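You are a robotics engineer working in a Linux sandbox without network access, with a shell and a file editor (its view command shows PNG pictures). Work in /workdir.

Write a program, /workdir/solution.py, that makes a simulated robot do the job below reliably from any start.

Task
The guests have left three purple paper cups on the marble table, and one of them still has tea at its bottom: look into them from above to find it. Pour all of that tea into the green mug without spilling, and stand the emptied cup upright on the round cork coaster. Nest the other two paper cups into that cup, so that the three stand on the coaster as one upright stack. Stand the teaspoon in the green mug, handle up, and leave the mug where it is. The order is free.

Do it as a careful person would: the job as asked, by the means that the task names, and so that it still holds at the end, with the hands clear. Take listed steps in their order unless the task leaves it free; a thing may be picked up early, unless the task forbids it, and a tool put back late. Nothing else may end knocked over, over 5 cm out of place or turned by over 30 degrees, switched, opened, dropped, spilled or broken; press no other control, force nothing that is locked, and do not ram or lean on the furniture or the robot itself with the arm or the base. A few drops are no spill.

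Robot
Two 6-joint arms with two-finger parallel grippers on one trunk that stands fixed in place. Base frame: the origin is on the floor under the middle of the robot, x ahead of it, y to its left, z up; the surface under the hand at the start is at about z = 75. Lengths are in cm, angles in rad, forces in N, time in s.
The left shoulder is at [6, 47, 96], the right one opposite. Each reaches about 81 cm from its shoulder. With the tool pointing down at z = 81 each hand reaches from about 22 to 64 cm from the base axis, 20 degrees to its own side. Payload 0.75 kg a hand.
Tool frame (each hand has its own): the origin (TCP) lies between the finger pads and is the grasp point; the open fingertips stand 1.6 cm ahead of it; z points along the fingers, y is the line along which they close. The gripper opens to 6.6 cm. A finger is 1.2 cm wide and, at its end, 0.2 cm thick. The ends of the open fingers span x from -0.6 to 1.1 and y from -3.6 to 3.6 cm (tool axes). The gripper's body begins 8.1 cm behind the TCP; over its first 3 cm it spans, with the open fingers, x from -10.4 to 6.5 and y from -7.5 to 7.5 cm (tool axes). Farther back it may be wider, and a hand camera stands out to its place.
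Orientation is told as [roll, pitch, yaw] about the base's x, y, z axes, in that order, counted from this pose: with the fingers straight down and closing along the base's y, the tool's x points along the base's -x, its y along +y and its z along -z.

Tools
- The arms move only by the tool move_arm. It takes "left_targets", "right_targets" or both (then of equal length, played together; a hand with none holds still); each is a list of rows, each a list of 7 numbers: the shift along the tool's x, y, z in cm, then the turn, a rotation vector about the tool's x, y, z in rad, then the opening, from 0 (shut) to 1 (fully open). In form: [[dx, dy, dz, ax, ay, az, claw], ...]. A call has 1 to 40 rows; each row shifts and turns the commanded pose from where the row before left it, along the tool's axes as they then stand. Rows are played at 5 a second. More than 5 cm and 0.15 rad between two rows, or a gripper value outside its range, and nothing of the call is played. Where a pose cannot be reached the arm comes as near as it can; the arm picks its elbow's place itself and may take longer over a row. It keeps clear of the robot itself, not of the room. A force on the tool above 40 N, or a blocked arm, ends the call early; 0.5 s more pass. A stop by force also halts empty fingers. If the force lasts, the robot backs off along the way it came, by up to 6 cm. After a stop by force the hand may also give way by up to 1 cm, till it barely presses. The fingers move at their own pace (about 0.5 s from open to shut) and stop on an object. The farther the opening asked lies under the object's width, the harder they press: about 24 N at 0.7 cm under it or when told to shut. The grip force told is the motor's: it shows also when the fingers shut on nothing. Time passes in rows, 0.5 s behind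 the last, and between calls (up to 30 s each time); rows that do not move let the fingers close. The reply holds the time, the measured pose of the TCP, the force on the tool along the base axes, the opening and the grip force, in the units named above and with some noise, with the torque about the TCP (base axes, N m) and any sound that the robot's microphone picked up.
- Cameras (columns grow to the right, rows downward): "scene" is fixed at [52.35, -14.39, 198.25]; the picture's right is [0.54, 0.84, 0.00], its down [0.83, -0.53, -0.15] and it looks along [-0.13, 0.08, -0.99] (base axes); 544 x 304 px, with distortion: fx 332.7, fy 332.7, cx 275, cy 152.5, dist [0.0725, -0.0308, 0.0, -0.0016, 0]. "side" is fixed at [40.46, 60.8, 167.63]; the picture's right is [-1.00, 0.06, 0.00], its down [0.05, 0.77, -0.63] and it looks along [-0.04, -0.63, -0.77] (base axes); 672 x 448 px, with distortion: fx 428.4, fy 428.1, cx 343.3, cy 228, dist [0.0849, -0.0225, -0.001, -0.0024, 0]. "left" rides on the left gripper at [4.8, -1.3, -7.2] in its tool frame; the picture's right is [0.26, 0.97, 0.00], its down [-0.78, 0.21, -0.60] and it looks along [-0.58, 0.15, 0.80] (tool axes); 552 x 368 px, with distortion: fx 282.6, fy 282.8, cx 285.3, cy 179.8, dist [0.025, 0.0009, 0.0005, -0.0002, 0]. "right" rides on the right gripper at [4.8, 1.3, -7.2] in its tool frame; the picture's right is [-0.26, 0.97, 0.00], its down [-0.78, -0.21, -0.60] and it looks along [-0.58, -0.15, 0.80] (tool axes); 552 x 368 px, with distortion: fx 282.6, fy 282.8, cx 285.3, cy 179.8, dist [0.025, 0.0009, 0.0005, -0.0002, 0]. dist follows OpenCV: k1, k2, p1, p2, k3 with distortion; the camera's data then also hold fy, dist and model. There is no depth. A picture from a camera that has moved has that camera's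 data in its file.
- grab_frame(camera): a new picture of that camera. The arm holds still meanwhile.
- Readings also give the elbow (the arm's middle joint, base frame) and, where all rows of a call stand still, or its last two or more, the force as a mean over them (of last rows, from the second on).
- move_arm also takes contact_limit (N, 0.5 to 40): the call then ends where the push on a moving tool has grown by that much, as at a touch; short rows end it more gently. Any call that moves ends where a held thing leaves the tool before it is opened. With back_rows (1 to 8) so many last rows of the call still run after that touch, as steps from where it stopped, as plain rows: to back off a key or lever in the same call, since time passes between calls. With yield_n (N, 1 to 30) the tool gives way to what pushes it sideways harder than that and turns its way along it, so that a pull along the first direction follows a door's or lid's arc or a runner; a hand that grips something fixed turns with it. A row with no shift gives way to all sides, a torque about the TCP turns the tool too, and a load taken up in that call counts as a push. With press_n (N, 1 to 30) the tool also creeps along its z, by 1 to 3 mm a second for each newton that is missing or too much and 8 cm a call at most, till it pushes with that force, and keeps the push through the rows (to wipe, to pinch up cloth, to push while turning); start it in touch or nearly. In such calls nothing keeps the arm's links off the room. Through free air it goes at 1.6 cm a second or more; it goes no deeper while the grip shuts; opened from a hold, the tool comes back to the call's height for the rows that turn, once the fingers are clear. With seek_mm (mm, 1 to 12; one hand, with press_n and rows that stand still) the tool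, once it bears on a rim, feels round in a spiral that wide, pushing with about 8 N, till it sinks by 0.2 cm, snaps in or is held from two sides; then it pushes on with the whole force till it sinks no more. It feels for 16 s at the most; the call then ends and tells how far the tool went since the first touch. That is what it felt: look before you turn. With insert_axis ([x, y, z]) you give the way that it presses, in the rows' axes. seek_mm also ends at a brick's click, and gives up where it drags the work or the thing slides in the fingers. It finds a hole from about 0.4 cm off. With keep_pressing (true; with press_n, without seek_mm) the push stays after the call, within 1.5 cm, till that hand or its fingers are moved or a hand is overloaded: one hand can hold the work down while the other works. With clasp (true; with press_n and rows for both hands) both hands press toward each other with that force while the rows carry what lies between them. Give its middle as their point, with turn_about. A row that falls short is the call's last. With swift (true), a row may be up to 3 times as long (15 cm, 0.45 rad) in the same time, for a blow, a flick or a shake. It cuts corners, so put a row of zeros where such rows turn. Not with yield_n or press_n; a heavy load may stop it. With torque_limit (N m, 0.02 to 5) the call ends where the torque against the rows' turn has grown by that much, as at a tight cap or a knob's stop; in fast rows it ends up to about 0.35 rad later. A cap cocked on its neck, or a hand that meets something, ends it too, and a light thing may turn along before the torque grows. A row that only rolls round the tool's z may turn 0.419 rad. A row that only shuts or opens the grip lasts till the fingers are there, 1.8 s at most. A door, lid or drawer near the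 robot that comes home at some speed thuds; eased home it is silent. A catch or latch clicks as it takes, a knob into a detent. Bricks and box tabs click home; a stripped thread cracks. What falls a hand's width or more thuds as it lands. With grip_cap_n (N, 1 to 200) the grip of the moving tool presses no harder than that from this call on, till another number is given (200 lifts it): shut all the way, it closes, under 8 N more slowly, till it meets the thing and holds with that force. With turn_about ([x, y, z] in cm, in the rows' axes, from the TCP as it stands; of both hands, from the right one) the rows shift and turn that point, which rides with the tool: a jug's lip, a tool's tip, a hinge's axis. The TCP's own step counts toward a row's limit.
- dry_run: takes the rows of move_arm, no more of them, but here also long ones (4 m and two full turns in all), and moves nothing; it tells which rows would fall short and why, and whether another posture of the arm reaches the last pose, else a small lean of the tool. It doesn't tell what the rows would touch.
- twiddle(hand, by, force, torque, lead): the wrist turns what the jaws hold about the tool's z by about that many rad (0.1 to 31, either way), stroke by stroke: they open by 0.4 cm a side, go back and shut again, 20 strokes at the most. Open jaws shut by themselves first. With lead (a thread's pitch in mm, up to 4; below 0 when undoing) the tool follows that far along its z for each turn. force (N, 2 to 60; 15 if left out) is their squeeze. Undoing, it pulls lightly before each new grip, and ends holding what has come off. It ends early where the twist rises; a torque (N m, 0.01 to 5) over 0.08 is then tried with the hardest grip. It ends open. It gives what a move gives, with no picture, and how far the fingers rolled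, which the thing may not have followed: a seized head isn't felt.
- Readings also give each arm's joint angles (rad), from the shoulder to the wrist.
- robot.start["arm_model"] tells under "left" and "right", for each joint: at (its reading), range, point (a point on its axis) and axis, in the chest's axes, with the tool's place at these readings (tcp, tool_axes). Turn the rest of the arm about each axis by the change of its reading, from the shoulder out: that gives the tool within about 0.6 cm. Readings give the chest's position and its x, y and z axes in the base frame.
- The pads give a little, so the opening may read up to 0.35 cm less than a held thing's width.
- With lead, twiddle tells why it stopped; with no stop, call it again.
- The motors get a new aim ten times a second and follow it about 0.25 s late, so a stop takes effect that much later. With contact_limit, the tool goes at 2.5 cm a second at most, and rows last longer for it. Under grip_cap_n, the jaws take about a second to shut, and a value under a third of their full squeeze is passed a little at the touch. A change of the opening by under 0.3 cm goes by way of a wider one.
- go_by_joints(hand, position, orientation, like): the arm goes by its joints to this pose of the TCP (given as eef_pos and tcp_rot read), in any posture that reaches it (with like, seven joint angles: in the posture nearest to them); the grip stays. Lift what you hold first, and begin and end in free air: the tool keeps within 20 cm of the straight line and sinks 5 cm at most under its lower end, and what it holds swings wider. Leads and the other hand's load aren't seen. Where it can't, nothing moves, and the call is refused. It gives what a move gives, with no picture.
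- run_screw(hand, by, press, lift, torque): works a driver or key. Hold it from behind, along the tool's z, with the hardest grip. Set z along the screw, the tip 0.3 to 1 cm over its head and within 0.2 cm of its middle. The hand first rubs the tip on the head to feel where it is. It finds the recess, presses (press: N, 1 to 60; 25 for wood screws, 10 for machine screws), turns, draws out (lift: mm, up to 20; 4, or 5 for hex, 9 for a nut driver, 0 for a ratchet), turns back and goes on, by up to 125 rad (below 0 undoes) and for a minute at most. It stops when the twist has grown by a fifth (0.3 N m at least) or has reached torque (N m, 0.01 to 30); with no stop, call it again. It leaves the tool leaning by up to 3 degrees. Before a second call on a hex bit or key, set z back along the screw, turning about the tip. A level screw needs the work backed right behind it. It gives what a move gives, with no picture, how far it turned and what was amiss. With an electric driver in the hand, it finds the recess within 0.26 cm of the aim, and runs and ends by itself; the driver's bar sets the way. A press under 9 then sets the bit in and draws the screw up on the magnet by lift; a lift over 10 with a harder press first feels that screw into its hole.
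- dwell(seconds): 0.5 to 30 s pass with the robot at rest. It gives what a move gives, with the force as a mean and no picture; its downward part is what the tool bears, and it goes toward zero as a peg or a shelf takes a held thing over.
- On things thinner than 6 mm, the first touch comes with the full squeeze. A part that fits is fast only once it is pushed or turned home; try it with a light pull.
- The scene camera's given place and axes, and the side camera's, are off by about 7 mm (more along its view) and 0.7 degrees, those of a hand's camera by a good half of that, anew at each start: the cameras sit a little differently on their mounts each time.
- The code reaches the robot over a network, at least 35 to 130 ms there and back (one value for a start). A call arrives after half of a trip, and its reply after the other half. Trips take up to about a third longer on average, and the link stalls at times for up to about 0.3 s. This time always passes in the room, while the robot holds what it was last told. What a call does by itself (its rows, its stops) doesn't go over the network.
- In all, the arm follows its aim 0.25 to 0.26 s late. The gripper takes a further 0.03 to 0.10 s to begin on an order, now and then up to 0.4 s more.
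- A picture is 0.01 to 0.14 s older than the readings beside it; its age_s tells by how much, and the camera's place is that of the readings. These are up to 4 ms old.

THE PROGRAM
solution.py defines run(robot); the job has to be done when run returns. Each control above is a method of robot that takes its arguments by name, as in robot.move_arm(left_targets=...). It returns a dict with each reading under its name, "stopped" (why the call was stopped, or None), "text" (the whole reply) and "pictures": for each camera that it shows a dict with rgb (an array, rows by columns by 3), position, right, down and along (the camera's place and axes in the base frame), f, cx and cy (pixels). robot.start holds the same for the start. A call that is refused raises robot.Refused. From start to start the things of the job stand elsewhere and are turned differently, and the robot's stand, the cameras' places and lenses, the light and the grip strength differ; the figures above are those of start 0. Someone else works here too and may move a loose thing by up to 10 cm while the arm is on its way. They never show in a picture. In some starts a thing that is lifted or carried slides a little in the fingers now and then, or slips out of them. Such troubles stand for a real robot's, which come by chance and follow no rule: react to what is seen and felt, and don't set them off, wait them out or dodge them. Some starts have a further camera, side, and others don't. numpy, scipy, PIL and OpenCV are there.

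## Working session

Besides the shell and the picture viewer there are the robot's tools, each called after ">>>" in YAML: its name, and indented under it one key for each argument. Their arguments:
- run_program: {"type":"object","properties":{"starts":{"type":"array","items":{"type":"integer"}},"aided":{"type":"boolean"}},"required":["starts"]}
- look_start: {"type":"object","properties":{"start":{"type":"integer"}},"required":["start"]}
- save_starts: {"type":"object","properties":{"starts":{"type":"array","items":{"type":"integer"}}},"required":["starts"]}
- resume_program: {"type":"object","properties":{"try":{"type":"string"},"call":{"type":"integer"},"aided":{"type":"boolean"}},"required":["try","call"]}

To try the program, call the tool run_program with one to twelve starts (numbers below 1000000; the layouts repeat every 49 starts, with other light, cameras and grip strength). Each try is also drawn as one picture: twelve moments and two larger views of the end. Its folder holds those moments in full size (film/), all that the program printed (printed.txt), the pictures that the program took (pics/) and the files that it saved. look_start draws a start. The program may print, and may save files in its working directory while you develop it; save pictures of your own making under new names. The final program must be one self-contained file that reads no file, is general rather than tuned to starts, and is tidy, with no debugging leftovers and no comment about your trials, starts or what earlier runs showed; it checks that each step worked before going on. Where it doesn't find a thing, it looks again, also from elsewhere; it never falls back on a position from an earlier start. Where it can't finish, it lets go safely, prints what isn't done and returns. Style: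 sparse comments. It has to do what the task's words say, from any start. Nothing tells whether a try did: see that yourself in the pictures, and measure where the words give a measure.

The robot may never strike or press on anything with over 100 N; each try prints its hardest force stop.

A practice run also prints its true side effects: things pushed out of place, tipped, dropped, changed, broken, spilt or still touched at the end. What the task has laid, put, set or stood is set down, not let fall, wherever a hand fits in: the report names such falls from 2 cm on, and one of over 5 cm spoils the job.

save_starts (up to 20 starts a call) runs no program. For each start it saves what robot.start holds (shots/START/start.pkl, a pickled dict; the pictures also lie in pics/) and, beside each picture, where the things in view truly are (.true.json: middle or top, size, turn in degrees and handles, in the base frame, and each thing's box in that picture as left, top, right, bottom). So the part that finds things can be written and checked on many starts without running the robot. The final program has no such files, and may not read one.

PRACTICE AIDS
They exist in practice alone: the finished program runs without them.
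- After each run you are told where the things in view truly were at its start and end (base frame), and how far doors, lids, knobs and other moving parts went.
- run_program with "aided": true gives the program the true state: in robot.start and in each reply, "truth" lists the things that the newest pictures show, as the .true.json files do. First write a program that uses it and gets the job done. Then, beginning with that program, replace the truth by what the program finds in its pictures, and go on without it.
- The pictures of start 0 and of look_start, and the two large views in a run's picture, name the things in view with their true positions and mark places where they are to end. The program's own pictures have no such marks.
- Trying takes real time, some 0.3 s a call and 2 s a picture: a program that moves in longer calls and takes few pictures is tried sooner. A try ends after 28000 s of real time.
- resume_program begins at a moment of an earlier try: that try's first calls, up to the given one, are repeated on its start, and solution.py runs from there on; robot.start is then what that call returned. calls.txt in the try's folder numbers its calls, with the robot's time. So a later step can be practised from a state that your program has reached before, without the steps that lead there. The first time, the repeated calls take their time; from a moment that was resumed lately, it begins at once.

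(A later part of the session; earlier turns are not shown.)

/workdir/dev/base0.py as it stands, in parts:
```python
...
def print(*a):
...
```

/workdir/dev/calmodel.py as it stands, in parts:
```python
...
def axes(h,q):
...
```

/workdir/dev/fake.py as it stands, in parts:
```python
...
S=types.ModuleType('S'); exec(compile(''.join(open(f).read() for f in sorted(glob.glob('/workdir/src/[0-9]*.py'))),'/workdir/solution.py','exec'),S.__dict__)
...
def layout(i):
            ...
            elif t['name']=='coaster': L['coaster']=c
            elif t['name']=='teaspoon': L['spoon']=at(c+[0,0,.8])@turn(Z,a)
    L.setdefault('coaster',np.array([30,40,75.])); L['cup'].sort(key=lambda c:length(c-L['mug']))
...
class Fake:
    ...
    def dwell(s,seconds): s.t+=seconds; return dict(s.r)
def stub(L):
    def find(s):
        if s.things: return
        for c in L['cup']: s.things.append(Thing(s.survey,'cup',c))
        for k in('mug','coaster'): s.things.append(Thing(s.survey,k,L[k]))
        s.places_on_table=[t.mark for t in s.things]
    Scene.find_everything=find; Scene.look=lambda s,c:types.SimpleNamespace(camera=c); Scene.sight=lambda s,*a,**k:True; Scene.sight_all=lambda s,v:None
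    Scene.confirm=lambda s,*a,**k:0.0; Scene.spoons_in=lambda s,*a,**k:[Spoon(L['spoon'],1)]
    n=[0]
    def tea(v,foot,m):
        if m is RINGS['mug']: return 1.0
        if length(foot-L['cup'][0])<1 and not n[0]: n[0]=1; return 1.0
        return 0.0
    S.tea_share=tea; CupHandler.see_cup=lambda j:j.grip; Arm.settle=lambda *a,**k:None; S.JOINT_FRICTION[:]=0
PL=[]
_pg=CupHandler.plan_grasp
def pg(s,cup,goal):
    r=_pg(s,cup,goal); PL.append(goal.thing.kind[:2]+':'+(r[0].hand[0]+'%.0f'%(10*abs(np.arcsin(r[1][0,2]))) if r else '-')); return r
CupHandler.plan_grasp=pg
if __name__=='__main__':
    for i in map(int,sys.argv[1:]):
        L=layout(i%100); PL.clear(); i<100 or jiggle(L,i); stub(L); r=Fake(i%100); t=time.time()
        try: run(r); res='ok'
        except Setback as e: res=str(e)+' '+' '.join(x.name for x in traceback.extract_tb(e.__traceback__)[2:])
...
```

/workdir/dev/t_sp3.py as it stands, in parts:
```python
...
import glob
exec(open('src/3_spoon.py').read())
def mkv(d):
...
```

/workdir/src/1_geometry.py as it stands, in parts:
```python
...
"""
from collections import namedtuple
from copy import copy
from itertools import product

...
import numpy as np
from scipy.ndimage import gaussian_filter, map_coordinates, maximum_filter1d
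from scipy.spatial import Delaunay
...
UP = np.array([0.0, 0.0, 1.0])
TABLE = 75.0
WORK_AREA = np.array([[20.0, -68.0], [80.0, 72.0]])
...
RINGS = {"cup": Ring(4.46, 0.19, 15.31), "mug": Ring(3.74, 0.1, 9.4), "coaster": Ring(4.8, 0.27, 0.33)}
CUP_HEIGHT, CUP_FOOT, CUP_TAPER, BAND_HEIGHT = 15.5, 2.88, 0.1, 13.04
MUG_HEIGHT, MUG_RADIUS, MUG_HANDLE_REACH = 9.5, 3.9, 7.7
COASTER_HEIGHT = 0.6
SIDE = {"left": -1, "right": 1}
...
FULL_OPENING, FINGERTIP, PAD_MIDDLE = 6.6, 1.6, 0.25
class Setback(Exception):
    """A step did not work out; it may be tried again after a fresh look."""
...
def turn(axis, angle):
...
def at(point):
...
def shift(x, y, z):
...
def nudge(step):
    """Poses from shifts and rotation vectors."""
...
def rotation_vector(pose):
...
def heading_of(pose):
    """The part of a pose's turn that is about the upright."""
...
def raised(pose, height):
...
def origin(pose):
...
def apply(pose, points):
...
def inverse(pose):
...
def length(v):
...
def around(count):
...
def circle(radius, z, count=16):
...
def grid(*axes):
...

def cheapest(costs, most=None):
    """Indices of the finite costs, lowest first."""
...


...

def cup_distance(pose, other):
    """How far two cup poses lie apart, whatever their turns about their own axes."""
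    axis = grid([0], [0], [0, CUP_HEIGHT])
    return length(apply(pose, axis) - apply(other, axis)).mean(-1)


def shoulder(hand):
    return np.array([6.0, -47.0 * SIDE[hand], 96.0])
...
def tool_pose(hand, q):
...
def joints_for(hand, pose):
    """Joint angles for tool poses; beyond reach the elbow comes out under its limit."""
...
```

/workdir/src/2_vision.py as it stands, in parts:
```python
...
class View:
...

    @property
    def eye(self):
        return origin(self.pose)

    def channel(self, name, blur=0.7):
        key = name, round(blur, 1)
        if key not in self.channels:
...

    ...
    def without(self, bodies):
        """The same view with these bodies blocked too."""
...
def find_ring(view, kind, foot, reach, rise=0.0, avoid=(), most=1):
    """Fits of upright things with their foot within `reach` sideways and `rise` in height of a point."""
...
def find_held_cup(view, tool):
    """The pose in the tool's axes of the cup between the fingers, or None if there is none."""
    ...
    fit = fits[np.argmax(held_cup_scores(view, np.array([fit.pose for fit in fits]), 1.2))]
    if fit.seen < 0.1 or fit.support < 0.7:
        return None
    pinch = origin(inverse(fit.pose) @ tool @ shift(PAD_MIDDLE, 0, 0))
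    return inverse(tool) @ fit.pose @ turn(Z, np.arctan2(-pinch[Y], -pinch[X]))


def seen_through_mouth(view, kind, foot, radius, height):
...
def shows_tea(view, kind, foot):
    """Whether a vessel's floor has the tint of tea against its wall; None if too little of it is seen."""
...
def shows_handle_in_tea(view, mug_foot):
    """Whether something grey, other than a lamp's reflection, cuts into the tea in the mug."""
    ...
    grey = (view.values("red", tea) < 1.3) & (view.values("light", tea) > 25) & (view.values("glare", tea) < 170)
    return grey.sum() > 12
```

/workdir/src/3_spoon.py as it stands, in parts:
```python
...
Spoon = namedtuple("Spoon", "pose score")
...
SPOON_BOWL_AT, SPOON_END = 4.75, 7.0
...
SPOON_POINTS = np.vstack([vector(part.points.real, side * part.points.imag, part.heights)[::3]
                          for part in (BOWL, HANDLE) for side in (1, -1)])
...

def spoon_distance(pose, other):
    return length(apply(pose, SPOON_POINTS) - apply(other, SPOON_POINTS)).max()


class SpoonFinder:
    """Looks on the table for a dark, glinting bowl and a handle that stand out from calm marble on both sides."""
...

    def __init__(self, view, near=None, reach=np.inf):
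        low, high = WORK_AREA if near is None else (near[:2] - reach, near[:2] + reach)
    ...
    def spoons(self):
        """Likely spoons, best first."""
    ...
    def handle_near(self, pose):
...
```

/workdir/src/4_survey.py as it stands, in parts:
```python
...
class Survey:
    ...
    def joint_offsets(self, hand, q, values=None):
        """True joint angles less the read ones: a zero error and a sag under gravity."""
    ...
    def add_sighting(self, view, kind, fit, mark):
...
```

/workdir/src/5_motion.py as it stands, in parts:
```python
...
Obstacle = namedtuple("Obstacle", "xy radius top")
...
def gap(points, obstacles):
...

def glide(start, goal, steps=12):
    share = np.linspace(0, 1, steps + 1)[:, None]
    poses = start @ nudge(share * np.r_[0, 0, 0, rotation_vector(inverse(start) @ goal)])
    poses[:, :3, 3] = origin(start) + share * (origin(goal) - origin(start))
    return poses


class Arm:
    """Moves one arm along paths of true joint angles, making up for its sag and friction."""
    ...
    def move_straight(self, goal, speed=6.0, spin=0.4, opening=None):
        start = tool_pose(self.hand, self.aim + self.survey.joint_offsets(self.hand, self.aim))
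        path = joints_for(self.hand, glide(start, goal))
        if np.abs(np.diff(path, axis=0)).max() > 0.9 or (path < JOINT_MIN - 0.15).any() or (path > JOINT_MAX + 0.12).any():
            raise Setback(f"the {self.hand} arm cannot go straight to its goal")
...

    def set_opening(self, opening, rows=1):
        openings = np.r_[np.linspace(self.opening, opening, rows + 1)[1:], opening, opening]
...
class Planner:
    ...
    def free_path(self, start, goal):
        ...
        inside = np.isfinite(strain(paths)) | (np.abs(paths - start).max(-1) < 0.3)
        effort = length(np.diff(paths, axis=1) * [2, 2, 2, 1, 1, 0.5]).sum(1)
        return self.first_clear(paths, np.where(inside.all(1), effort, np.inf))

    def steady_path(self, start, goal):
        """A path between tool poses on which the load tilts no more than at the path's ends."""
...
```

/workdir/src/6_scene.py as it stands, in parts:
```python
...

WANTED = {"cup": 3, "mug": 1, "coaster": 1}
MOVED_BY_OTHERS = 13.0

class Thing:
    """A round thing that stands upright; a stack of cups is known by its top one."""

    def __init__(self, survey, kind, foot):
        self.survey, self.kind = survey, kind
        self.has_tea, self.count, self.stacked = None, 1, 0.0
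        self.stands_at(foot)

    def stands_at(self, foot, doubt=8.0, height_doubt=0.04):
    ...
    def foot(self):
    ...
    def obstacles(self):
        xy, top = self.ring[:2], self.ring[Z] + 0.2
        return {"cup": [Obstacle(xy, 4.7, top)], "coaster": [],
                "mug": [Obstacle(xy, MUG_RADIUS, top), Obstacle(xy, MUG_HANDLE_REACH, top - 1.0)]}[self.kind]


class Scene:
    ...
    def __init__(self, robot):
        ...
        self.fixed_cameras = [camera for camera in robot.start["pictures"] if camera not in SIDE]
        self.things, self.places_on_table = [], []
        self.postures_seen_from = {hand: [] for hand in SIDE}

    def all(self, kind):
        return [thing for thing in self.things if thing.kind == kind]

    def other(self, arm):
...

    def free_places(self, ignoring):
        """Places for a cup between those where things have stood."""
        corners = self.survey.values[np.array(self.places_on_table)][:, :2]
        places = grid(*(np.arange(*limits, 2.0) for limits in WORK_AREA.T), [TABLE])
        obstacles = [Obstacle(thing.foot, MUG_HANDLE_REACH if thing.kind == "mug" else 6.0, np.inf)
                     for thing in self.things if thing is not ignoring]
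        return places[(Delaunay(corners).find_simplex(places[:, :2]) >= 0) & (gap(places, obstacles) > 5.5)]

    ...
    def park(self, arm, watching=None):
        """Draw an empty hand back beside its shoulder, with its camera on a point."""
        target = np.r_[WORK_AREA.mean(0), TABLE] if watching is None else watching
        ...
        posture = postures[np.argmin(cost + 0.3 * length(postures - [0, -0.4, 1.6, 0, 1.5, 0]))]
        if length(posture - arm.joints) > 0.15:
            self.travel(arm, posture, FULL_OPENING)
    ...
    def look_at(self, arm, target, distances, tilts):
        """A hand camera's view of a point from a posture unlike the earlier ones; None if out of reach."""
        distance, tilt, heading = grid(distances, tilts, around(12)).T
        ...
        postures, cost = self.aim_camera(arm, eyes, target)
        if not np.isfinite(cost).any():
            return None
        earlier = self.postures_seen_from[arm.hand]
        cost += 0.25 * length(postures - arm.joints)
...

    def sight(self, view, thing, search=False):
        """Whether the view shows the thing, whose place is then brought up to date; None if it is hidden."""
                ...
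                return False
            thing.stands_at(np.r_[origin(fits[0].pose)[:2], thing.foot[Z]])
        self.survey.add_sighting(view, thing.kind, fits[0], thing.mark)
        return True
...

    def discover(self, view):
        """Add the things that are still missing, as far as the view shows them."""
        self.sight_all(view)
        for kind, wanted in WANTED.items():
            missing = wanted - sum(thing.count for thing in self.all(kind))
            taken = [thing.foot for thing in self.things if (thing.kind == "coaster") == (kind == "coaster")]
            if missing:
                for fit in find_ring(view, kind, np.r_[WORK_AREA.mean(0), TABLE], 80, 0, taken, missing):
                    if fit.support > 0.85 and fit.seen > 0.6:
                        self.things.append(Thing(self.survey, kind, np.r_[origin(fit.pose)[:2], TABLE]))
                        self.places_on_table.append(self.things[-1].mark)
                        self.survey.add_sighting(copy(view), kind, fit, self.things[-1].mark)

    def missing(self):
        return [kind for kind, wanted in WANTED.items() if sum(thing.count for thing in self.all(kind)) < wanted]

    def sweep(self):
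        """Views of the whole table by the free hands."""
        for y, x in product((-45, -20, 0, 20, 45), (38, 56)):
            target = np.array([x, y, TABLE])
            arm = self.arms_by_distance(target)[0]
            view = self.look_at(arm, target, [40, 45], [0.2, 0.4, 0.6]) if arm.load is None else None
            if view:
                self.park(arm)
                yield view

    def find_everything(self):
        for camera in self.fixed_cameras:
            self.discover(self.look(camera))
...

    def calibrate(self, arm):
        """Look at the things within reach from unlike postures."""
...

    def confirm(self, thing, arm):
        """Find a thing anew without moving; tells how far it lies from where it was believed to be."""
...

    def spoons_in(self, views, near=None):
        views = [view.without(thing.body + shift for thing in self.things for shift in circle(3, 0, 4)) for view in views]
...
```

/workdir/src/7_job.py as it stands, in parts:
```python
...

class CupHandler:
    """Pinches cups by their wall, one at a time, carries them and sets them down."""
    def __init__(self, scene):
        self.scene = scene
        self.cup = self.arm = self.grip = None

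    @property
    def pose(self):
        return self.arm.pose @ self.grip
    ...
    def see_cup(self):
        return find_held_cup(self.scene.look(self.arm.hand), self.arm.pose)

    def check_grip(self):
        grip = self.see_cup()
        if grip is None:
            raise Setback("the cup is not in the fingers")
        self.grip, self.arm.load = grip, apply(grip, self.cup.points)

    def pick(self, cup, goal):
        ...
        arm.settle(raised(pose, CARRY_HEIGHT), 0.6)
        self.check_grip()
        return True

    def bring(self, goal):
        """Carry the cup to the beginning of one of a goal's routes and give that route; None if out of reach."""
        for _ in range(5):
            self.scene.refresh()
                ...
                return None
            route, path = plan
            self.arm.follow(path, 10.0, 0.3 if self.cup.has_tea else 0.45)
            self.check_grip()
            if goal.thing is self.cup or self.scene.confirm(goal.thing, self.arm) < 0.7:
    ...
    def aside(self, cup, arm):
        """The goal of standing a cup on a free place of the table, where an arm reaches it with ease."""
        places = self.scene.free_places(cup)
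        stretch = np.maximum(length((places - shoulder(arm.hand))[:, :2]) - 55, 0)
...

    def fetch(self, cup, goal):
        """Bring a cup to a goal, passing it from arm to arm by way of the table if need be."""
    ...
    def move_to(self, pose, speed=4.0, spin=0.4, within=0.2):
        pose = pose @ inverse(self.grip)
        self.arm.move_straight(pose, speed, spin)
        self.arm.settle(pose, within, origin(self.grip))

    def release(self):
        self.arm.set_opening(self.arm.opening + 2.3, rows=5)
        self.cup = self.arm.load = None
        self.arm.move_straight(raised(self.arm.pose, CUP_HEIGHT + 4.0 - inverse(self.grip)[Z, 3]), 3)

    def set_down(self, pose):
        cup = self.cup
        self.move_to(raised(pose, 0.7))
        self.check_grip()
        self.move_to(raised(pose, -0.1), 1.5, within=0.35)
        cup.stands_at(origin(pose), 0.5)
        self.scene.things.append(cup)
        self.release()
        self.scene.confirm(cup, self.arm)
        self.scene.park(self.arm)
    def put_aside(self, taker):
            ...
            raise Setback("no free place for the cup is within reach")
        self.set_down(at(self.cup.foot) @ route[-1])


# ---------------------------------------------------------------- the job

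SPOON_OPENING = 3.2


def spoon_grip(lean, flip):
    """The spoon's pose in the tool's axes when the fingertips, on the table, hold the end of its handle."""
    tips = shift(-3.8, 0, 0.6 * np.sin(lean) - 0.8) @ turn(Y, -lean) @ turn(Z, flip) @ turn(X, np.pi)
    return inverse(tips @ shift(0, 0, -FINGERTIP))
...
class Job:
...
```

```bash
cd /workdir && python3 - <<'E'
def sub(p,*pairs):
    s=open(p).read()
    for a,b in zip(pairs[::2],pairs[1::2]):
        assert a in s,(p,a); s=s.replace(a,b)
    open(p,'w').write(s)
sub('src/1_geometry.py','from collections import namedtuple\n','from collections import namedtuple\nfrom contextlib import suppress\n','gaussian_filter, ','',
'''def cup_distance(pose, other):
    """How far two cup poses lie apart, whatever their turns about their own axes."""
    axis = grid([0], [0], [0, CUP_HEIGHT])
    return length(apply(pose, axis) - apply(other, axis)).mean(-1)


''','',
'''def cheapest(costs, most=None):''','''def apart(pose, other, points):
    """How far a thing's points lie apart, at most, in two poses."""
    return length(apply(pose, points) - apply(other, points)).max()


def glide(start, goal, steps=12):
    share = np.linspace(0, 1, steps + 1)[:, None]
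    poses = start @ nudge(share * np.r_[0, 0, 0, rotation_vector(inverse(start) @ goal)])
    poses[:, :3, 3] = origin(start) + share * (origin(goal) - origin(start))
    return poses


def midway(pose, other):
    return glide(pose, other, 2)[1]


def cheapest(costs, most=None):''')
sub('src/3_spoon.py','''def spoon_distance(pose, other):
    return length(apply(pose, SPOON_POINTS) - apply(other, SPOON_POINTS)).max()


''','','near=None, reach=np.inf','near=None, reach=25.0')
sub('src/2_vision.py','''    if fit.seen < 0.1 or fit.support < 0.7:
        return None
    pinch = origin(inverse(fit.pose) @ tool @ shift(PAD_MIDDLE, 0, 0))
''','''    pinch = origin(inverse(fit.pose) @ tool @ shift(PAD_MIDDLE, 0, 0))
    if fit.seen < 0.1 or fit.support < 0.7 or pinch[Z] > CUP_HEIGHT + FINGERTIP:
        return None
''')
sub('src/5_motion.py','''def glide(start, goal, steps=12):
    share = np.linspace(0, 1, steps + 1)[:, None]
    poses = start @ nudge(share * np.r_[0, 0, 0, rotation_vector(inverse(start) @ goal)])
    poses[:, :3, 3] = origin(start) + share * (origin(goal) - origin(start))
    return poses


''','',
'''    @property
    def opening(self):''','''    @property
    def aimed_pose(self):
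        return tool_pose(self.hand, self.aim + self.survey.joint_offsets(self.hand, self.aim))

    @property
    def opening(self):''',
'''        start = tool_pose(self.hand, self.aim + self.survey.joint_offsets(self.hand, self.aim))
        path = joints_for(self.hand, glide(start, goal))
''','''        path = joints_for(self.hand, glide(self.aimed_pose, goal))
''',
'''    def set_opening(self''','''    def rise(self, height):
        """Go straight up, if the arm can."""
        with suppress(Setback):
            self.move_straight(raised(self.pose, height), 3)

    def feel_down(self, height):
        """Sink in small steps till the tool, at about this height, no longer follows."""
        first_lag = free_lag = self.pose[Z, 3] - self.aimed_pose[Z, 3]
        while self.pose[Z, 3] > height - 0.8:
            self.move_straight(raised(self.aimed_pose, -0.2), 2)
            lag = self.pose[Z, 3] - self.aimed_pose[Z, 3]
            free_lag = lag if self.pose[Z, 3] > height + 0.5 else min(lag, free_lag)
            if lag > min(free_lag + 0.2, first_lag + 0.9):
                return

    def set_opening(self''',
'''        effort = length(np.diff(paths, axis=1) * [2, 2, 2, 1, 1, 0.5]).sum(1)
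''','''        effort = length(np.diff(paths, axis=1) * [2, 2, 2, 1, 1, 0.5]).sum(1)
        if self.load is not None:
            effort += length(np.diff(origin(tool_pose(self.hand, paths)), axis=1)).sum(1) / 4
''')
s=open('src/6_scene.py').read()
a=s.index('    def spoons_in'); s=s[:a].rstrip()+'\n\n\n'
open('src/6_scene.py','w').write(s)
sub('src/6_scene.py','''WANTED = {"cup": 3, "mug": 1, "coaster": 1}
''','''SWEEP = grid([35, 55], [-48, -24, 0, 24, 48], [TABLE])
''',
'''    """A round thing that stands upright; a stack of cups is known by its top one."""

    def __init__(self, survey, kind, foot):
        self.survey, self.kind = survey, kind
        self.has_tea, self.count, self.stacked = None, 1, 0.0
        self.stands_at(foot)
''','''    """A round thing that stands upright; a stack of cups is known by its top one. None means not known."""

    def __init__(self, survey, kind):
        self.survey, self.kind = survey, kind
        self.has_tea, self.has_spoon = None, False
        self.count, self.stacked = 1, 0.0
        self.stands_at(np.r_[WORK_AREA.mean(0), TABLE])
''',
'''        return {"cup": [Obstacle(xy, 4.7, top)], "coaster": [],
                "mug": [Obstacle(xy, MUG_RADIUS, top), Obstacle(xy, MUG_HANDLE_REACH, top - 1.0)]}[self.kind]
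''','''        spoon = [] if self.has_spoon is False else [Obstacle(xy, 5.5, top + 5)]
        return {"cup": [Obstacle(xy, 4.7, top)], "coaster": [],
                "mug": [Obstacle(xy, MUG_RADIUS, top), Obstacle(xy, MUG_HANDLE_REACH, top - 1.0), *spoon]}[self.kind]
''',
'''        self.things, self.places_on_table = [], []
''','''        self.mug, self.coaster = Thing(self.survey, "mug"), Thing(self.survey, "coaster")
        self.things, self.lost = [], [Thing(self.survey, "cup") for _ in range(3)] + [self.mug, self.coaster]
        self.places_on_table = []
''',
'''    def all(self, kind):
        return [thing for thing in self.things if thing.kind == kind]
''','''    @property
    def cups(self):
        return [thing for thing in self.things if thing.kind == "cup"]
''',
'''    def free_places(self, ignoring):
        """Places for a cup between those where things have stood."""''','''    def free_places(self, room, ignoring=None):
        """Places with this much room round them, between those where things have stood."""''',
'''MUG_HANDLE_REACH if thing.kind == "mug" else 6.0''','''MUG_HANDLE_REACH if thing.kind == "mug" else 5.5''',
'''(gap(places, obstacles) > 5.5)]''','''(gap(places, obstacles) > room)]''',
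s[s.index('    def discover'):s.index('    def calibrate')],'''    def discover(self, view):
        """Find the lost things, as far as the view shows them."""
        self.sight_all(view)
        for kind in RINGS:
            lost = [thing for thing in self.lost if thing.kind == kind]
            taken = [thing.foot for thing in self.things if (thing.kind == "coaster") == (kind == "coaster")]
            fits = find_ring(view, kind, np.r_[WORK_AREA.mean(0), TABLE], 80, 0, taken, len(lost)) if lost else []
            for fit in (fit for fit in fits if fit.support > 0.85 and fit.seen > 0.6):
                thing = lost.pop(np.argmin([length(thing.foot - origin(fit.pose)) for thing in lost]))
                self.lost.remove(thing)
                self.things.append(thing)
                self.move(thing, origin(fit.pose))
                self.places_on_table.append(thing.mark)
                self.survey.add_sighting(copy(view), kind, fit, thing.mark)

    def find_lost(self):
        for camera in self.fixed_cameras:
            self.discover(self.look(camera))
        for target in SWEEP:
            arm = self.arms_by_distance(target)[0]
            view = self.look_at(arm, target, [40, 45], [0.2, 0.4, 0.6]) if self.lost else None
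            if view:
                self.park(arm)
                self.discover(view)
        if self.lost:
            raise Setback("not found standing: " + ", ".join(thing.kind for thing in self.lost))

''',
'''        if not np.isfinite(cost).any():
            return None
''','''        if arm.load is not None or not np.isfinite(cost).any():
            return None
''','''from a posture unlike the earlier ones; None if out of reach."""''','''from a posture unlike the earlier ones; None if there is none."""''',
'''    def sight(self''','''    def move(self, thing, place):
        """Note that a thing stands near a new place, on the table or, if it is a cup, perhaps on the coaster."""
        on_coaster = thing.kind == "cup" and self.coaster in self.things and length((place - self.coaster.foot)[:2]) < 8
        thing.stands_at(np.r_[place[:2], TABLE + thing.stacked + COASTER_HEIGHT * on_coaster], 8.0, 0.04 + 0.4 * on_coaster)

    def sight(self''',
'''            thing.stands_at(np.r_[origin(fits[0].pose)[:2], thing.foot[Z]])
''','''            self.move(thing, origin(fits[0].pose))
''',
s[s.index('    def confirm'):],'''    def look_again(self):
        """Follow the things with all cameras; one that is missed and not seen counts as lost."""
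        views = [self.look(camera) for camera in [*self.fixed_cameras, *SIDE]]
        for thing in sorted(self.things, key=lambda thing: thing is self.coaster):
            seen = [self.sight(view, thing, search=True) for view in views]
            covered = thing is self.coaster and any(length((cup.foot - thing.foot)[:2]) < 5 for cup in self.cups)
            if False in seen and True not in seen and not covered:
                self.things.remove(thing)
                self.lost.append(thing)

    def confirm(self, thing, arm):
        """Find a thing anew while an arm keeps still; tells how far it lies from where it was believed to be."""
        before, missed, helper = thing.foot, False, self.other(arm)
        for camera in [arm.hand, *self.fixed_cameras, helper.hand]:
            seen = self.sight(self.look(camera), thing, search=True)
            if seen:
                return length(thing.foot - before)
            missed = missed or seen is False
        if not missed:
            return 0.0
        for _ in range(2):
            view = self.look_at(helper, thing.ring, [30, 40, 50, 60], [0.4, 0.7, 1.0])
            seen = view and self.sight(view, thing, search=True)
            self.park(helper, thing.ring)
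            if seen:
                return length(thing.foot - before)
        raise Setback(f"the {thing.kind} is no longer where it was")

    def inspect(self, thing):
        """Look into a vessel from above, to place it exactly and to see what it holds."""
        for arm in 2 * self.arms_by_distance(thing.ring):
            view = self.look_at(arm, thing.ring, [18, 22, 26], [0.05, 0.15, 0.25])
            if not view:
                continue
            seen = self.sight(view, thing, search=True)
            if seen:
                self.sight_all(view)
            self.park(arm)
            has_tea = shows_tea(view, thing.kind, thing.foot) if seen else None
            if has_tea is not None:
                thing.has_tea = has_tea
                if thing.has_spoon is None:
                    thing.has_spoon = shows_handle_in_tea(view, thing.foot)
                return
            self.confirm(thing, arm)
        raise Setback(f"no view into the {thing.kind}")


''',
'''        """Draw an empty hand back beside its shoulder, with its camera on a point."""''','''        """Draw a hand, if it is empty, back beside its shoulder, with its camera on a point."""''',
'''        if length(posture - arm.joints) > 0.15:''','''        if arm.load is None and length(posture - arm.joints) > 0.15:''')
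sub('src/2_vision.py','return grey.sum() > 12','return bool(grey.sum() > 12)')
s=open('src/7_job.py').read()
open('src/7_cups.py','w').write(s[:s.index('# ---------------------------------------------------------------- the job')])
import os; os.remove('src/7_job.py')
sub('src/7_cups.py','''        self.cup = self.arm = self.grip = None

''','''        self.cup = self.arm = self.grip = None
        self.way_back = []

''',
'''        return find_held_cup(self.scene.look(self.arm.hand), self.arm.pose)

    def check_grip(self):
        grip = self.see_cup()
        if grip is None:
            raise Setback("the cup is not in the fingers")
''','''        lowest = find_held_cup(self.scene.look(self.arm.hand), self.arm.pose)
        if lowest is None:
            raise Setback("the cup is not in the fingers")
        return lowest @ shift(0, 0, self.cup.stacked)

    def check_grip(self):
        grip = self.see_cup()
        if apart(grip, self.grip, self.cup.points) < 0.9:
            grip = midway(grip, self.grip)
''',
'''        self.check_grip()
        return True
''','''        self.check_grip()
        if self.pose[Z, 3] < cup.foot[Z] + 0.8:
            self.set_down(at(cup.foot) @ turn(Z, heading_of(self.pose)))
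            raise Setback("the cup slides out of the fingers")
        return True
''',
'''            route, path = plan
''','''            route, path = plan
            self.way_back = []
''',
'free_places(cup)','free_places(4.0, cup)',
'''        pose = pose @ inverse(self.grip)
        self.arm.move_straight(pose, speed, spin)
        self.arm.settle(pose, within, origin(self.grip))

    def release(self):
        self.arm.set_opening(self.arm.opening + 2.3, rows=5)
        self.cup = self.arm.load = None
        self.arm.move_straight(raised(self.arm.pose, CUP_HEIGHT + 4.0 - inverse(self.grip)[Z, 3]), 3)
''','''        pose = pose @ inverse(self.grip)
        self.way_back.insert(0, self.arm.joints)
        self.arm.move_straight(pose, speed, spin)
        self.arm.settle(pose, within, origin(self.grip))

    def back_off(self):
        way, self.way_back = self.way_back, []
        if way:
            self.arm.follow(np.array(way), 6.0, 0.3)

    def release(self, whereabouts):
        """Let go and rise; the cup joins the scene's known things or its lost ones."""
        whereabouts.append(self.cup)
        self.cup, self.arm.load, self.way_back = None, None, []
        self.arm.set_opening(self.arm.opening + 2.3, rows=5)
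        self.arm.rise(CUP_HEIGHT + 4.0 - inverse(self.grip)[Z, 3])
''',
'''        cup.stands_at(origin(pose), 0.5)
        self.scene.things.append(cup)
        self.release()
''','''        cup.stands_at(origin(pose), 0.5, 0.1)
        self.release(self.scene.things)
''',
'''        self.set_down(at(self.cup.foot) @ route[-1])
''','''        self.set_down(at(self.cup.foot) @ route[-1])

    def recover(self):
        """Go back the way the cup came; it is lost if it does not show in the fingers at two more heights."""
        self.back_off()
        for _ in range(2):
            self.arm.rise(3.0)
            with suppress(Setback):
                return self.check_grip()
        self.release(self.scene.lost)
''')
E
cat > src/8_spoon.py <<'E'
# ---------------------------------------------------------------- handling the spoon

SPOON_OPENING, SPOON_LEANS = 3.6, (-0.15, 0.1, 0.25, 0.4, 0.55)


def spoon_grip(lean, flip):
    """The spoon's pose in the tool's axes when the fingertips, on the table, hold the end of its handle."""
    tips = shift(-3.6, 0, 0.6 * abs(np.sin(lean))) @ turn(Y, -lean) @ turn(Z, flip) @ turn(X, np.pi)
    return inverse(tips @ shift(0, 0, -FINGERTIP))


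def standing_in(mug):
    """Spoon poses about the mug, shaped (route, step), that lower it bowl first."""
    heading, slant = grid(around(24), [-0.22, 0.0, 0.2]).T
    poses = turn(Z, heading) @ shift(-5 * slant, 0, 1.2) @ turn(Y, np.pi / 2 + slant) @ shift(-SPOON_END, 0, -0.8)
    return Goal(mug, shift(0, 0, [11, 5, 0]) @ poses[:, None], 0.0)


class SpoonHandler:
    """Finds the spoon, takes it by its handle and stands it in the mug."""

    def __init__(self, scene):
        self.scene = scene
        self.arm = self.grip = None

    def spoons_in(self, view, near=None):
        bodies = (thing.body + margin for thing in self.scene.things for margin in circle(1.5, 0, 4))
        return SpoonFinder(view.without(bodies), near).spoons()

    def find_near(self, place):
        """The spoon's pose if two close views agree on it, else None."""
        scene, earlier = self.scene, None
        for _ in range(4):
            arm = scene.arms_by_distance(place)[0]
            scene.park(scene.other(arm), scene.mug.ring)
            view = scene.look_at(arm, place, [24, 28, 33], [0.1, 0.3])
            spoon = self.spoons_in(view, place)[0] if view else None
            if not spoon or spoon.score < 0.28:
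                return None
            if earlier and apart(spoon.pose, earlier.pose, SPOON_POINTS) < 2 and spoon.score + earlier.score > 0.7:
                return midway(spoon.pose, earlier.pose)
            earlier, place = spoon, origin(spoon.pose)
        return None

    def find(self):
        """Look closely at the likeliest places, then at the whole table."""
        scene = self.scene
        for arm in scene.arms:
            scene.park(arm, scene.mug.ring)
        guesses = [spoon for camera in scene.fixed_cameras for spoon in self.spoons_in(scene.look(camera))[:2]]
        for place in [origin(spoon.pose) for spoon in sorted(guesses, key=lambda spoon: -spoon.score)] + list(SWEEP):
            pose = self.find_near(place)
            if pose is not None:
                return pose
        scene.mug.has_spoon = None
        raise Setback("the teaspoon is not found")

    def aside(self, arm):
        """The goal of laying the spoon on a free place of the table, where an arm reaches it with ease."""
        mug, places = self.scene.mug, self.scene.free_places(7.0)
        return spread_over(lowering_onto(mug, 5.0, 0.5), places, arm)

    def route_costs(self, arm, grip, goal):
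        """The first posture and the cost of each of a goal's routes."""
        postures = joints_for(arm.hand, at(goal.thing.foot) @ goal.routes @ inverse(grip))
        return postures[:, 0], self.scene.planner(arm, SPOON_OPENING).cost(postures, need=0.5) + goal.penalty

    def plan_grasp(self, spoon, goal):
        """The arm and grip that suit both the spoon's place and its goal, or None."""
        grasps, costs = [], []
        for arm, lean, flip in product(self.scene.arms, SPOON_LEANS, (0, np.pi)):
            grip = spoon_grip(lean, flip)
            postures = joints_for(arm.hand, raised(spoon @ inverse(grip), [[6, 0.5]]))
            cost = self.scene.planner(arm, SPOON_OPENING).cost(postures, need=0.5)[0]
            if np.isfinite(cost):
                grasps.append((arm, grip))
                costs.append(cost + lean ** 2 + self.route_costs(arm, grip, goal)[1].min(initial=np.inf))
        return next((grasps[i] for i in cheapest(np.array(costs))), None)

    def handle_seen(self, arm, spoon):
        """The spoon's pose, made good by a look between the fingers."""
        found = SpoonFinder(self.scene.look(arm.hand), origin(spoon), 12).handle_near(spoon)
        if found.score < 0.3:
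            raise Setback("the teaspoon is no longer where it was")
        return found.pose

    def check_grip(self):
        if not 0.15 < self.arm.opening < 1.3:
            raise Setback("the teaspoon's handle is not in the fingers")

    def pick(self, *goals):
        """Take the spoon with a grip that suits the first goal that can be reached."""
        scene, spoon = self.scene, self.find()
        scene.refresh()
        plan = next(filter(None, (self.plan_grasp(spoon, goal) for goal in goals)), None)
        if plan is None:
            raise Setback("the teaspoon is out of reach")
        arm, grip = plan
        scene.park(scene.other(arm), scene.mug.ring)
        scene.travel(arm, joints_for(arm.hand, raised(spoon @ inverse(grip), 6)), SPOON_OPENING)
        for height in (2.5, 1.0):
            pose = raised(spoon @ inverse(grip), height)
            arm.move_straight(pose, 4)
            arm.settle(pose, 0.25)
            spoon = self.handle_seen(arm, spoon)
        arm.feel_down((spoon @ inverse(grip))[Z, 3])
        arm.set_opening(0.0, rows=6)
        self.arm, self.grip, arm.load = arm, grip, apply(grip, SPOON_POINTS)
        self.check_grip()
        arm.rise(3.0)
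        self.check_grip()

    def bring(self, goal):
        """Carry the spoon to the beginning of one of a goal's routes and give that route; None if out of reach."""
        scene, arm = self.scene, self.arm
        for _ in range(5):
            scene.refresh()
            postures, cost = self.route_costs(arm, self.grip, goal)
            if not np.isfinite(cost).any():
                return None
            best = np.argmin(cost + 0.3 * length(postures - arm.joints))
            scene.travel(arm, postures[best], 0.0, speed=12)
            self.check_grip()
            if scene.confirm(goal.thing, arm) < 0.7:
                return at(goal.thing.foot) @ goal.routes[best]
        raise Setback(f"the {goal.thing.kind} does not stay where it is seen")

    def put(self, goal):
        """Take the spoon to a goal and let go of it; False if out of reach."""
        arm, route = self.arm, self.bring(goal)
        if route is None:
            return False
        for pose in route @ inverse(self.grip):
            arm.move_straight(pose, 4)
            arm.settle(pose, 0.3, origin(self.grip @ shift(SPOON_END, 0, 0)))
        self.release()
        arm.move_straight(raised(arm.pose @ shift(0, 0, -4), 2), 3)
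        arm.rise(4.0)
        return True

    def release(self):
        arm, self.arm = self.arm, None
        arm.load = self.scene.mug.has_spoon = None
        arm.set_opening(SPOON_OPENING, rows=8)

    def stand_in_mug(self):
        """Stand the spoon in the mug, or pass it on by way of the table."""
        goal = standing_in(self.scene.mug)
        aside = self.aside(self.scene.arms_by_distance(goal.thing.foot)[0])
        if self.arm is None:
            self.pick(goal, aside)
        if not (self.put(goal) or self.put(aside)):
            raise Setback("no place for the teaspoon is within reach")

    def recover(self):
        try:
            self.check_grip()
            self.arm.rise(11.0)
        except Setback:
            self.release()


E
cat > src/9_job.py <<'E'
# ---------------------------------------------------------------- the job

MOST_STEPS, MOST_SETBACKS, ON_COASTER = 30, 5, 1.9


class Job:
    def __init__(self, robot):
        self.scene = Scene(robot)
        self.cups, self.spoon = CupHandler(self.scene), SpoonHandler(self.scene)
        self.uncalibrated = list(self.scene.arms)
        self.tea_cup = None

    def calibrate(self):
        self.scene.calibrate(self.uncalibrated[0])
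        self.scene.park(self.uncalibrated.pop(0))

    def find_tea(self):
        for cup in self.scene.cups:
            self.scene.inspect(cup)
        with_tea = [cup for cup in self.scene.cups if cup.has_tea]
        if len(with_tea) != 1:
            raise Setback(f"{len(with_tea)} cups seem to hold tea")
        self.tea_cup = with_tea[0]

    def pour(self):
        scene, cups, mug = self.scene, self.cups, self.scene.mug
        route = cups.fetch(self.tea_cup, pouring_into(mug))
        for step, spin in enumerate(POUR[:, 3]):
            cups.move_to(at(mug.foot) @ route[step], 4.0, spin, 0.7 if step else 0.35)
            cups.check_grip()
            if step == 1 and scene.confirm(mug, cups.arm) > 1.0:
                raise Setback("the mug has been moved")
        scene.readings.update(scene.robot.dwell(seconds=4))
        self.tea_cup.has_tea = None
        cups.back_off()

    def stand_on_coaster(self):
        cup, coaster = self.tea_cup, self.scene.coaster
        route = self.cups.fetch(cup, standing_on(coaster, cup.stacked + COASTER_HEIGHT))
        self.cups.set_down(at(coaster.foot) @ route[-1])
        self.scene.look_again()

    def on_coaster(self):
        cup, coaster, things = self.tea_cup, self.scene.coaster, self.scene.things
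        return cup in things and coaster in things and length((cup.foot - coaster.foot)[:2]) < ON_COASTER

    def check_pour(self):
        self.scene.inspect(self.scene.mug)
        self.scene.inspect(self.tea_cup)

    def nest_one(self):
        scene, cups, stack = self.scene, self.cups, self.tea_cup
        cup = cups.cup or min((cup for cup in scene.cups if cup is not stack), key=lambda cup: length(cup.foot - stack.foot))
        route = cups.fetch(cup, lowering_onto(stack, CUP_HEIGHT + 2, CUP_HEIGHT + 1, 11, 6, 2.5))
        cups.move_to(at(stack.foot) @ route[1])
        cups.check_grip()
        if scene.confirm(stack, cups.arm) > 0.7:
            raise Setback("the stack has been moved")
        for pose in route[2:-1]:
            cups.move_to(at(stack.foot) @ pose)
        fingertips = apply(inverse(cups.grip), grid([-0.7, 0.7], [0], [FINGERTIP]))
        height = max(CUP_HEIGHT - fingertips[:, Z].min() + 0.2, 2.0)
        cups.move_to(at(stack.foot + height * UP) @ turn(Z, heading_of(route[0])), 2.0, within=0.35)
        cups.release(scene.lost)

    def find_lost(self):
        """A missing cup is in the stack if that has grown; else it is searched for like the other things."""
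        scene, stack = self.scene, self.tea_cup
        cups = [thing for thing in scene.lost if thing.kind == "cup"]
        if cups and stack in scene.things:
            base = TABLE + COASTER_HEIGHT * self.on_coaster()
            stack.stands_at(np.r_[stack.foot[:2], base + stack.stacked + 1.0], 1.5, 1.5)
            scene.inspect(stack)
            if stack.foot[Z] - base > stack.stacked + 0.7:
                stack.count, stack.stacked = stack.count + 1, stack.foot[Z] - base
                scene.lost.remove(cups[-1])
        if scene.lost:
            scene.find_lost()

    def next_cup_step(self):
        cup, held = self.tea_cup, self.cups.cup
        if self.scene.lost:
            return self.find_lost
        if self.uncalibrated:
            return self.calibrate
        if cup is None:
            return self.find_tea
        if cup.has_tea:
            return self.pour
        if held in (cup, None) and not self.on_coaster():
            return self.stand_on_coaster
        if cup.has_tea is None:
            return self.check_pour
        return self.nest_one if cup.count < 3 else None

    def check_spoon(self):
        self.scene.inspect(self.scene.mug)

    def next_spoon_step(self):
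        mug = self.scene.mug
        if mug.has_spoon or not mug.has_tea:
            return None
        if mug in self.scene.lost:
            return self.find_lost
        return self.check_spoon if mug.has_spoon is None else self.spoon.stand_in_mug

    def take_stock(self):
        """Get the arms clear, see what they still hold and look at the table anew."""
        if self.cups.cup:
            self.cups.recover()
        if self.spoon.arm:
            self.spoon.recover()
        for arm in self.scene.arms:
            if arm.load is None and arm.pose[Z, 3] < TABLE + 22:
                arm.set_opening(max(arm.opening, 2.5), rows=5)
                arm.rise(6.0)
            self.scene.park(arm)
        if self.scene.things:
            self.scene.look_again()

    def let_go(self):
        with suppress(Setback):
            self.take_stock()
        with suppress(Setback):
            if self.cups.cup:
                self.cups.put_aside(self.cups.arm)
            if self.spoon.arm:
                self.spoon.put(self.spoon.aside(self.spoon.arm))
            self.take_stock()

    def work_through(self, next_step, step=None):
        """Take step after step till none is left; after too many setbacks, put down what is held."""
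        setbacks = 0
        for _ in range(MOST_STEPS):
            step = step or next_step()
            if step is None:
                return
            try:
                step()
                step = None
            except Setback as setback:
                print("Setback:", setback)
                step, setbacks = self.take_stock, setbacks + 1
                if setbacks > MOST_SETBACKS:
                    break
        self.let_go()

    def not_done(self):
        cup, mug = self.tea_cup, self.scene.mug
        parts = {"pouring the tea into the mug": cup and cup.has_tea is False and mug.has_tea,
                 "standing the emptied cup on the coaster": self.on_coaster(),
                 "nesting the other two cups": cup and cup.count == 3,
                 "standing the teaspoon in the mug": mug.has_spoon}
        return [part for part, done in parts.items() if not done]


def run(robot):
    job = Job(robot)
    job.work_through(job.next_cup_step, job.take_stock)
    job.work_through(job.next_spoon_step)
    if not job.not_done():
        job.work_through(job.next_cup_step, job.take_stock)
    print("Not done: " + "; ".join(job.not_done()) if job.not_done() else "All done.")
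E
python3 - <<'E'
def sub(p,*pairs):
    s=open(p).read()
    for a,b in zip(pairs[::2],pairs[1::2]):
        assert a in s,(p,a); s=s.replace(a,b)
    open(p,'w').write(s)
open('/workdir/dev/sub.py','w').write('''def sub(p,*pairs):
    s=open(p).read()
    for a,b in zip(pairs[::2],pairs[1::2]):
        assert a in s,(p,a); s=s.replace(a,b)
    open(p,'w').write(s)
''')
s=open('src/7_cups.py').read()
sub('src/7_cups.py',s[s.index('        places = self.scene.free_places'):s.index('    def fetch')],'''        return spread_over(standing_on(cup, cup.stacked), self.scene.free_places(4.0, cup), arm)

''','''class CupHandler:''','''def spread_over(goal, places, arm):
    """The goal with its routes at all these places; those to which an arm has to stretch cost more."""
    stretch = np.maximum(length((places - shoulder(arm.hand))[:, :2]) - 55, 0)
    routes = at(places - goal.thing.foot)[:, None, None] @ goal.routes
    return Goal(goal.thing, routes.reshape(-1, *goal.routes.shape[1:]), np.repeat(stretch / 3, len(goal.routes)))


class CupHandler:''')
s=open('dev/fake.py').read()
sub('dev/fake.py',s[s.index('def stub'):s.index('PL=[]')],'''def stub(L):
    def find(s):
        for t,p in zip(list(s.lost),L['cup']+[L['mug'],L['coaster']]): t.stands_at(p); s.things.append(t); s.lost.remove(t)
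        s.places_on_table=[t.mark for t in s.things]
    Scene.find_lost=find; Scene.look=lambda s,c:types.SimpleNamespace(camera=c); Scene.sight_all=lambda s,v:None
    def sight(s,v,t,**k):
        if s.survey.doubt[t.mark[2]]>1: t.stands_at(t.foot+0.6*UP)
        return True
    Scene.sight=sight
    Scene.confirm=lambda s,*a,**k:0.0; SpoonHandler.spoons_in=lambda s,*a,**k:[Spoon(L['spoon'],1)]; SpoonHandler.handle_seen=lambda s,a,p:p
    def rel(s):
        P=s.arm.pose@s.grip; L['in']=P[2,3]>78; L['spoon']=at(np.r_[P[:2,3],75])@turn(Z,heading_of(P)); PL.append('sp:'+s.arm.hand[0]+'%.0f'%(10*np.arcsin(s.grip[2,0]))); _rel(s)
    SpoonHandler.release=rel; S.shows_handle_in_tea=lambda *a:bool(L.get('in',False))
    n=[0]
    def tea(v,k,foot):
        if k=='mug': return True
        if length(foot-L['cup'][0])<1 and not n[0]: n[0]=1; return True
        return False
    S.shows_tea=tea; CupHandler.see_cup=lambda j:j.grip; Arm.settle=lambda *a,**k:None; S.JOINT_FRICTION[:]=0
    Arm.feel_down=lambda a,h:a.move_straight(raised(a.pose,-1)); S.print=lambda *a:OUT.append(' '.join(map(str,a)))
_rel=SpoonHandler.release; OUT=[]
''',"at(c+[0,0,.8])","at(c)","try: run(r); res='ok'","try: OUT.clear(); run(r); res='|'.join(dict.fromkeys(OUT))")
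E
./build.sh final; (python3 dev/fake.py 0 1 2 3 4 5 6 7 8 9 114 118 & python3 dev/fake.py 10 11 12 13 14 15 16 17 18 19 315 318; wait) 2>&1 | cut -c1-200
```

```text
1696 solution.py
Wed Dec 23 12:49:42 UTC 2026
10 All done. mu:r2 co:l0 cu:l2 cu:l0 sp:r4 sim 307 calls 102 cpu 6 [44.8  2.2] [ 37. -19.]
11 All done. mu:l2 cu:l0 cu:l0 sp:r1 sim 291 calls 91 cpu 5 [29.9 14. ] [46. -2.]
12 All done. mu:l0 cu:l0 cu:l0 sp:r1 sim 316 calls 93 cpu 6 [42.  22.8] [49.  7.]
13 All done. mu:r4 co:l0 cu:l4 cu:l0 sp:r4 sim 314 calls 102 cpu 7 [43.4  7.5] [47. -9.]
14 All done. mu:r0 co:l0 cu:l0 cu:l0 sp:r4 sim 361 calls 108 cpu 8 [31.   4.4] [ 25. -15.]
15 All done. mu:l0 cu:l0 cu:l0 sp:r1 sim 289 calls 91 cpu 8 [40.4 13.9] [ 31. -11.]
16 All done. mu:l0 cu:l0 cu:l4 sp:r1 sim 309 calls 92 cpu 6 [40.3 20.1] [43.  8.]
17 All done. mu:l2 cu:l0 cu:l0 sp:r6 sim 306 calls 91 cpu 6 [37.9 20.6] [38. -6.]
18 All done. mu:r4 co:l0 cu:l0 cu:l0 sp:r1 sim 327 calls 102 cpu 7 [32.6 12.2] [ 38. -14.]
19 All done. mu:r5 co:l0 cu:l0 cu:l0 sp:r4 sim 313 calls 102 cpu 7 [50.2  3.1] [ 43. -20.]
315 All done. mu:- cu:l2 mu:r0 co:l0 cu:l2 cu:l0 sp:r-2 sp:r4 sim 396 calls 130 cpu 11 [45.6099323  13.30705552] [ 37. -17.]
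318 All done. mu:r2 co:l0 cu:l0 cu:l0 sp:r-2 sp:r4 sim 369 calls 119 cpu 5 [38.32062956  4.41494466] [ 42. -19.]
0 All done. mu:r0 co:l0 cu:l0 cu:l2 sp:r4 sim 314 calls 102 cpu 5 [39.8 -1.3] [ 40. -20.]
1 All done. mu:l0 cu:l0 cu:l0 sp:r4 sim 303 calls 91 cpu 7 [38.3 18.8] [43. -1.]
2 All done. mu:l0 cu:l0 cu:l0 sp:r4 sim 303 calls 94 cpu 8 [31.3 15.8] [35.  3.]
3 All done. mu:l0 cu:l0 cu:l0 sp:r4 sim 300 calls 93 cpu 7 [32.7 16.2] [37.  1.]
4 All done. mu:l0 cu:l0 cu:l0 sp:r4 sim 298 calls 92 cpu 8 [37.  17.7] [36. -2.]
5 All done. mu:l0 cu:l0 cu:l0 sp:r4 sim 320 calls 94 cpu 6 [36.1  7.9] [ 25. -10.]
6 All done. mu:r4 co:l0 cu:l0 cu:l0 sp:r6 sim 317 calls 102 cpu 5 [39.9  9.8] [43. -9.]
7 All done. mu:r0 co:l0 cu:l0 cu:l0 sp:r1 sim 320 calls 103 cpu 6 [40.9 -5. ] [ 31. -25.]
8 All done. mu:l2 cu:l0 cu:l2 sp:r4 sim 276 calls 90 cpu 7 [42.3 22.5] [49. -2.]
9 All done. mu:- cu:l4 mu:r2 co:l0 cu:l0 cu:l4 sp:r1 sim 343 calls 113 cpu 9 [46.4 11.2] [ 46. -15.]
114 Setback: no free place for the cup is within reach|All done. mu:r2 co:l0 cu:l0 cu:l0 sp:r4 sim 340 calls 106 cpu 11 [34.28478537  9.46118514] [ 28. -12.]
118 Not done: standing the teaspoon in the mug mu:r5 cu:l0 cu:l0 sp:r-2 sp:l-2 sp:l-2 sp:l-2 sp:l-2 sp:l-2 sp:l-2 sp:l-2 sp:l-2 sp:l-2 sp:l-2 sp:l-2 sp:l-2 sp:l-2 sp:l-2 sim 968 calls 330 cpu 19 [37.3
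```

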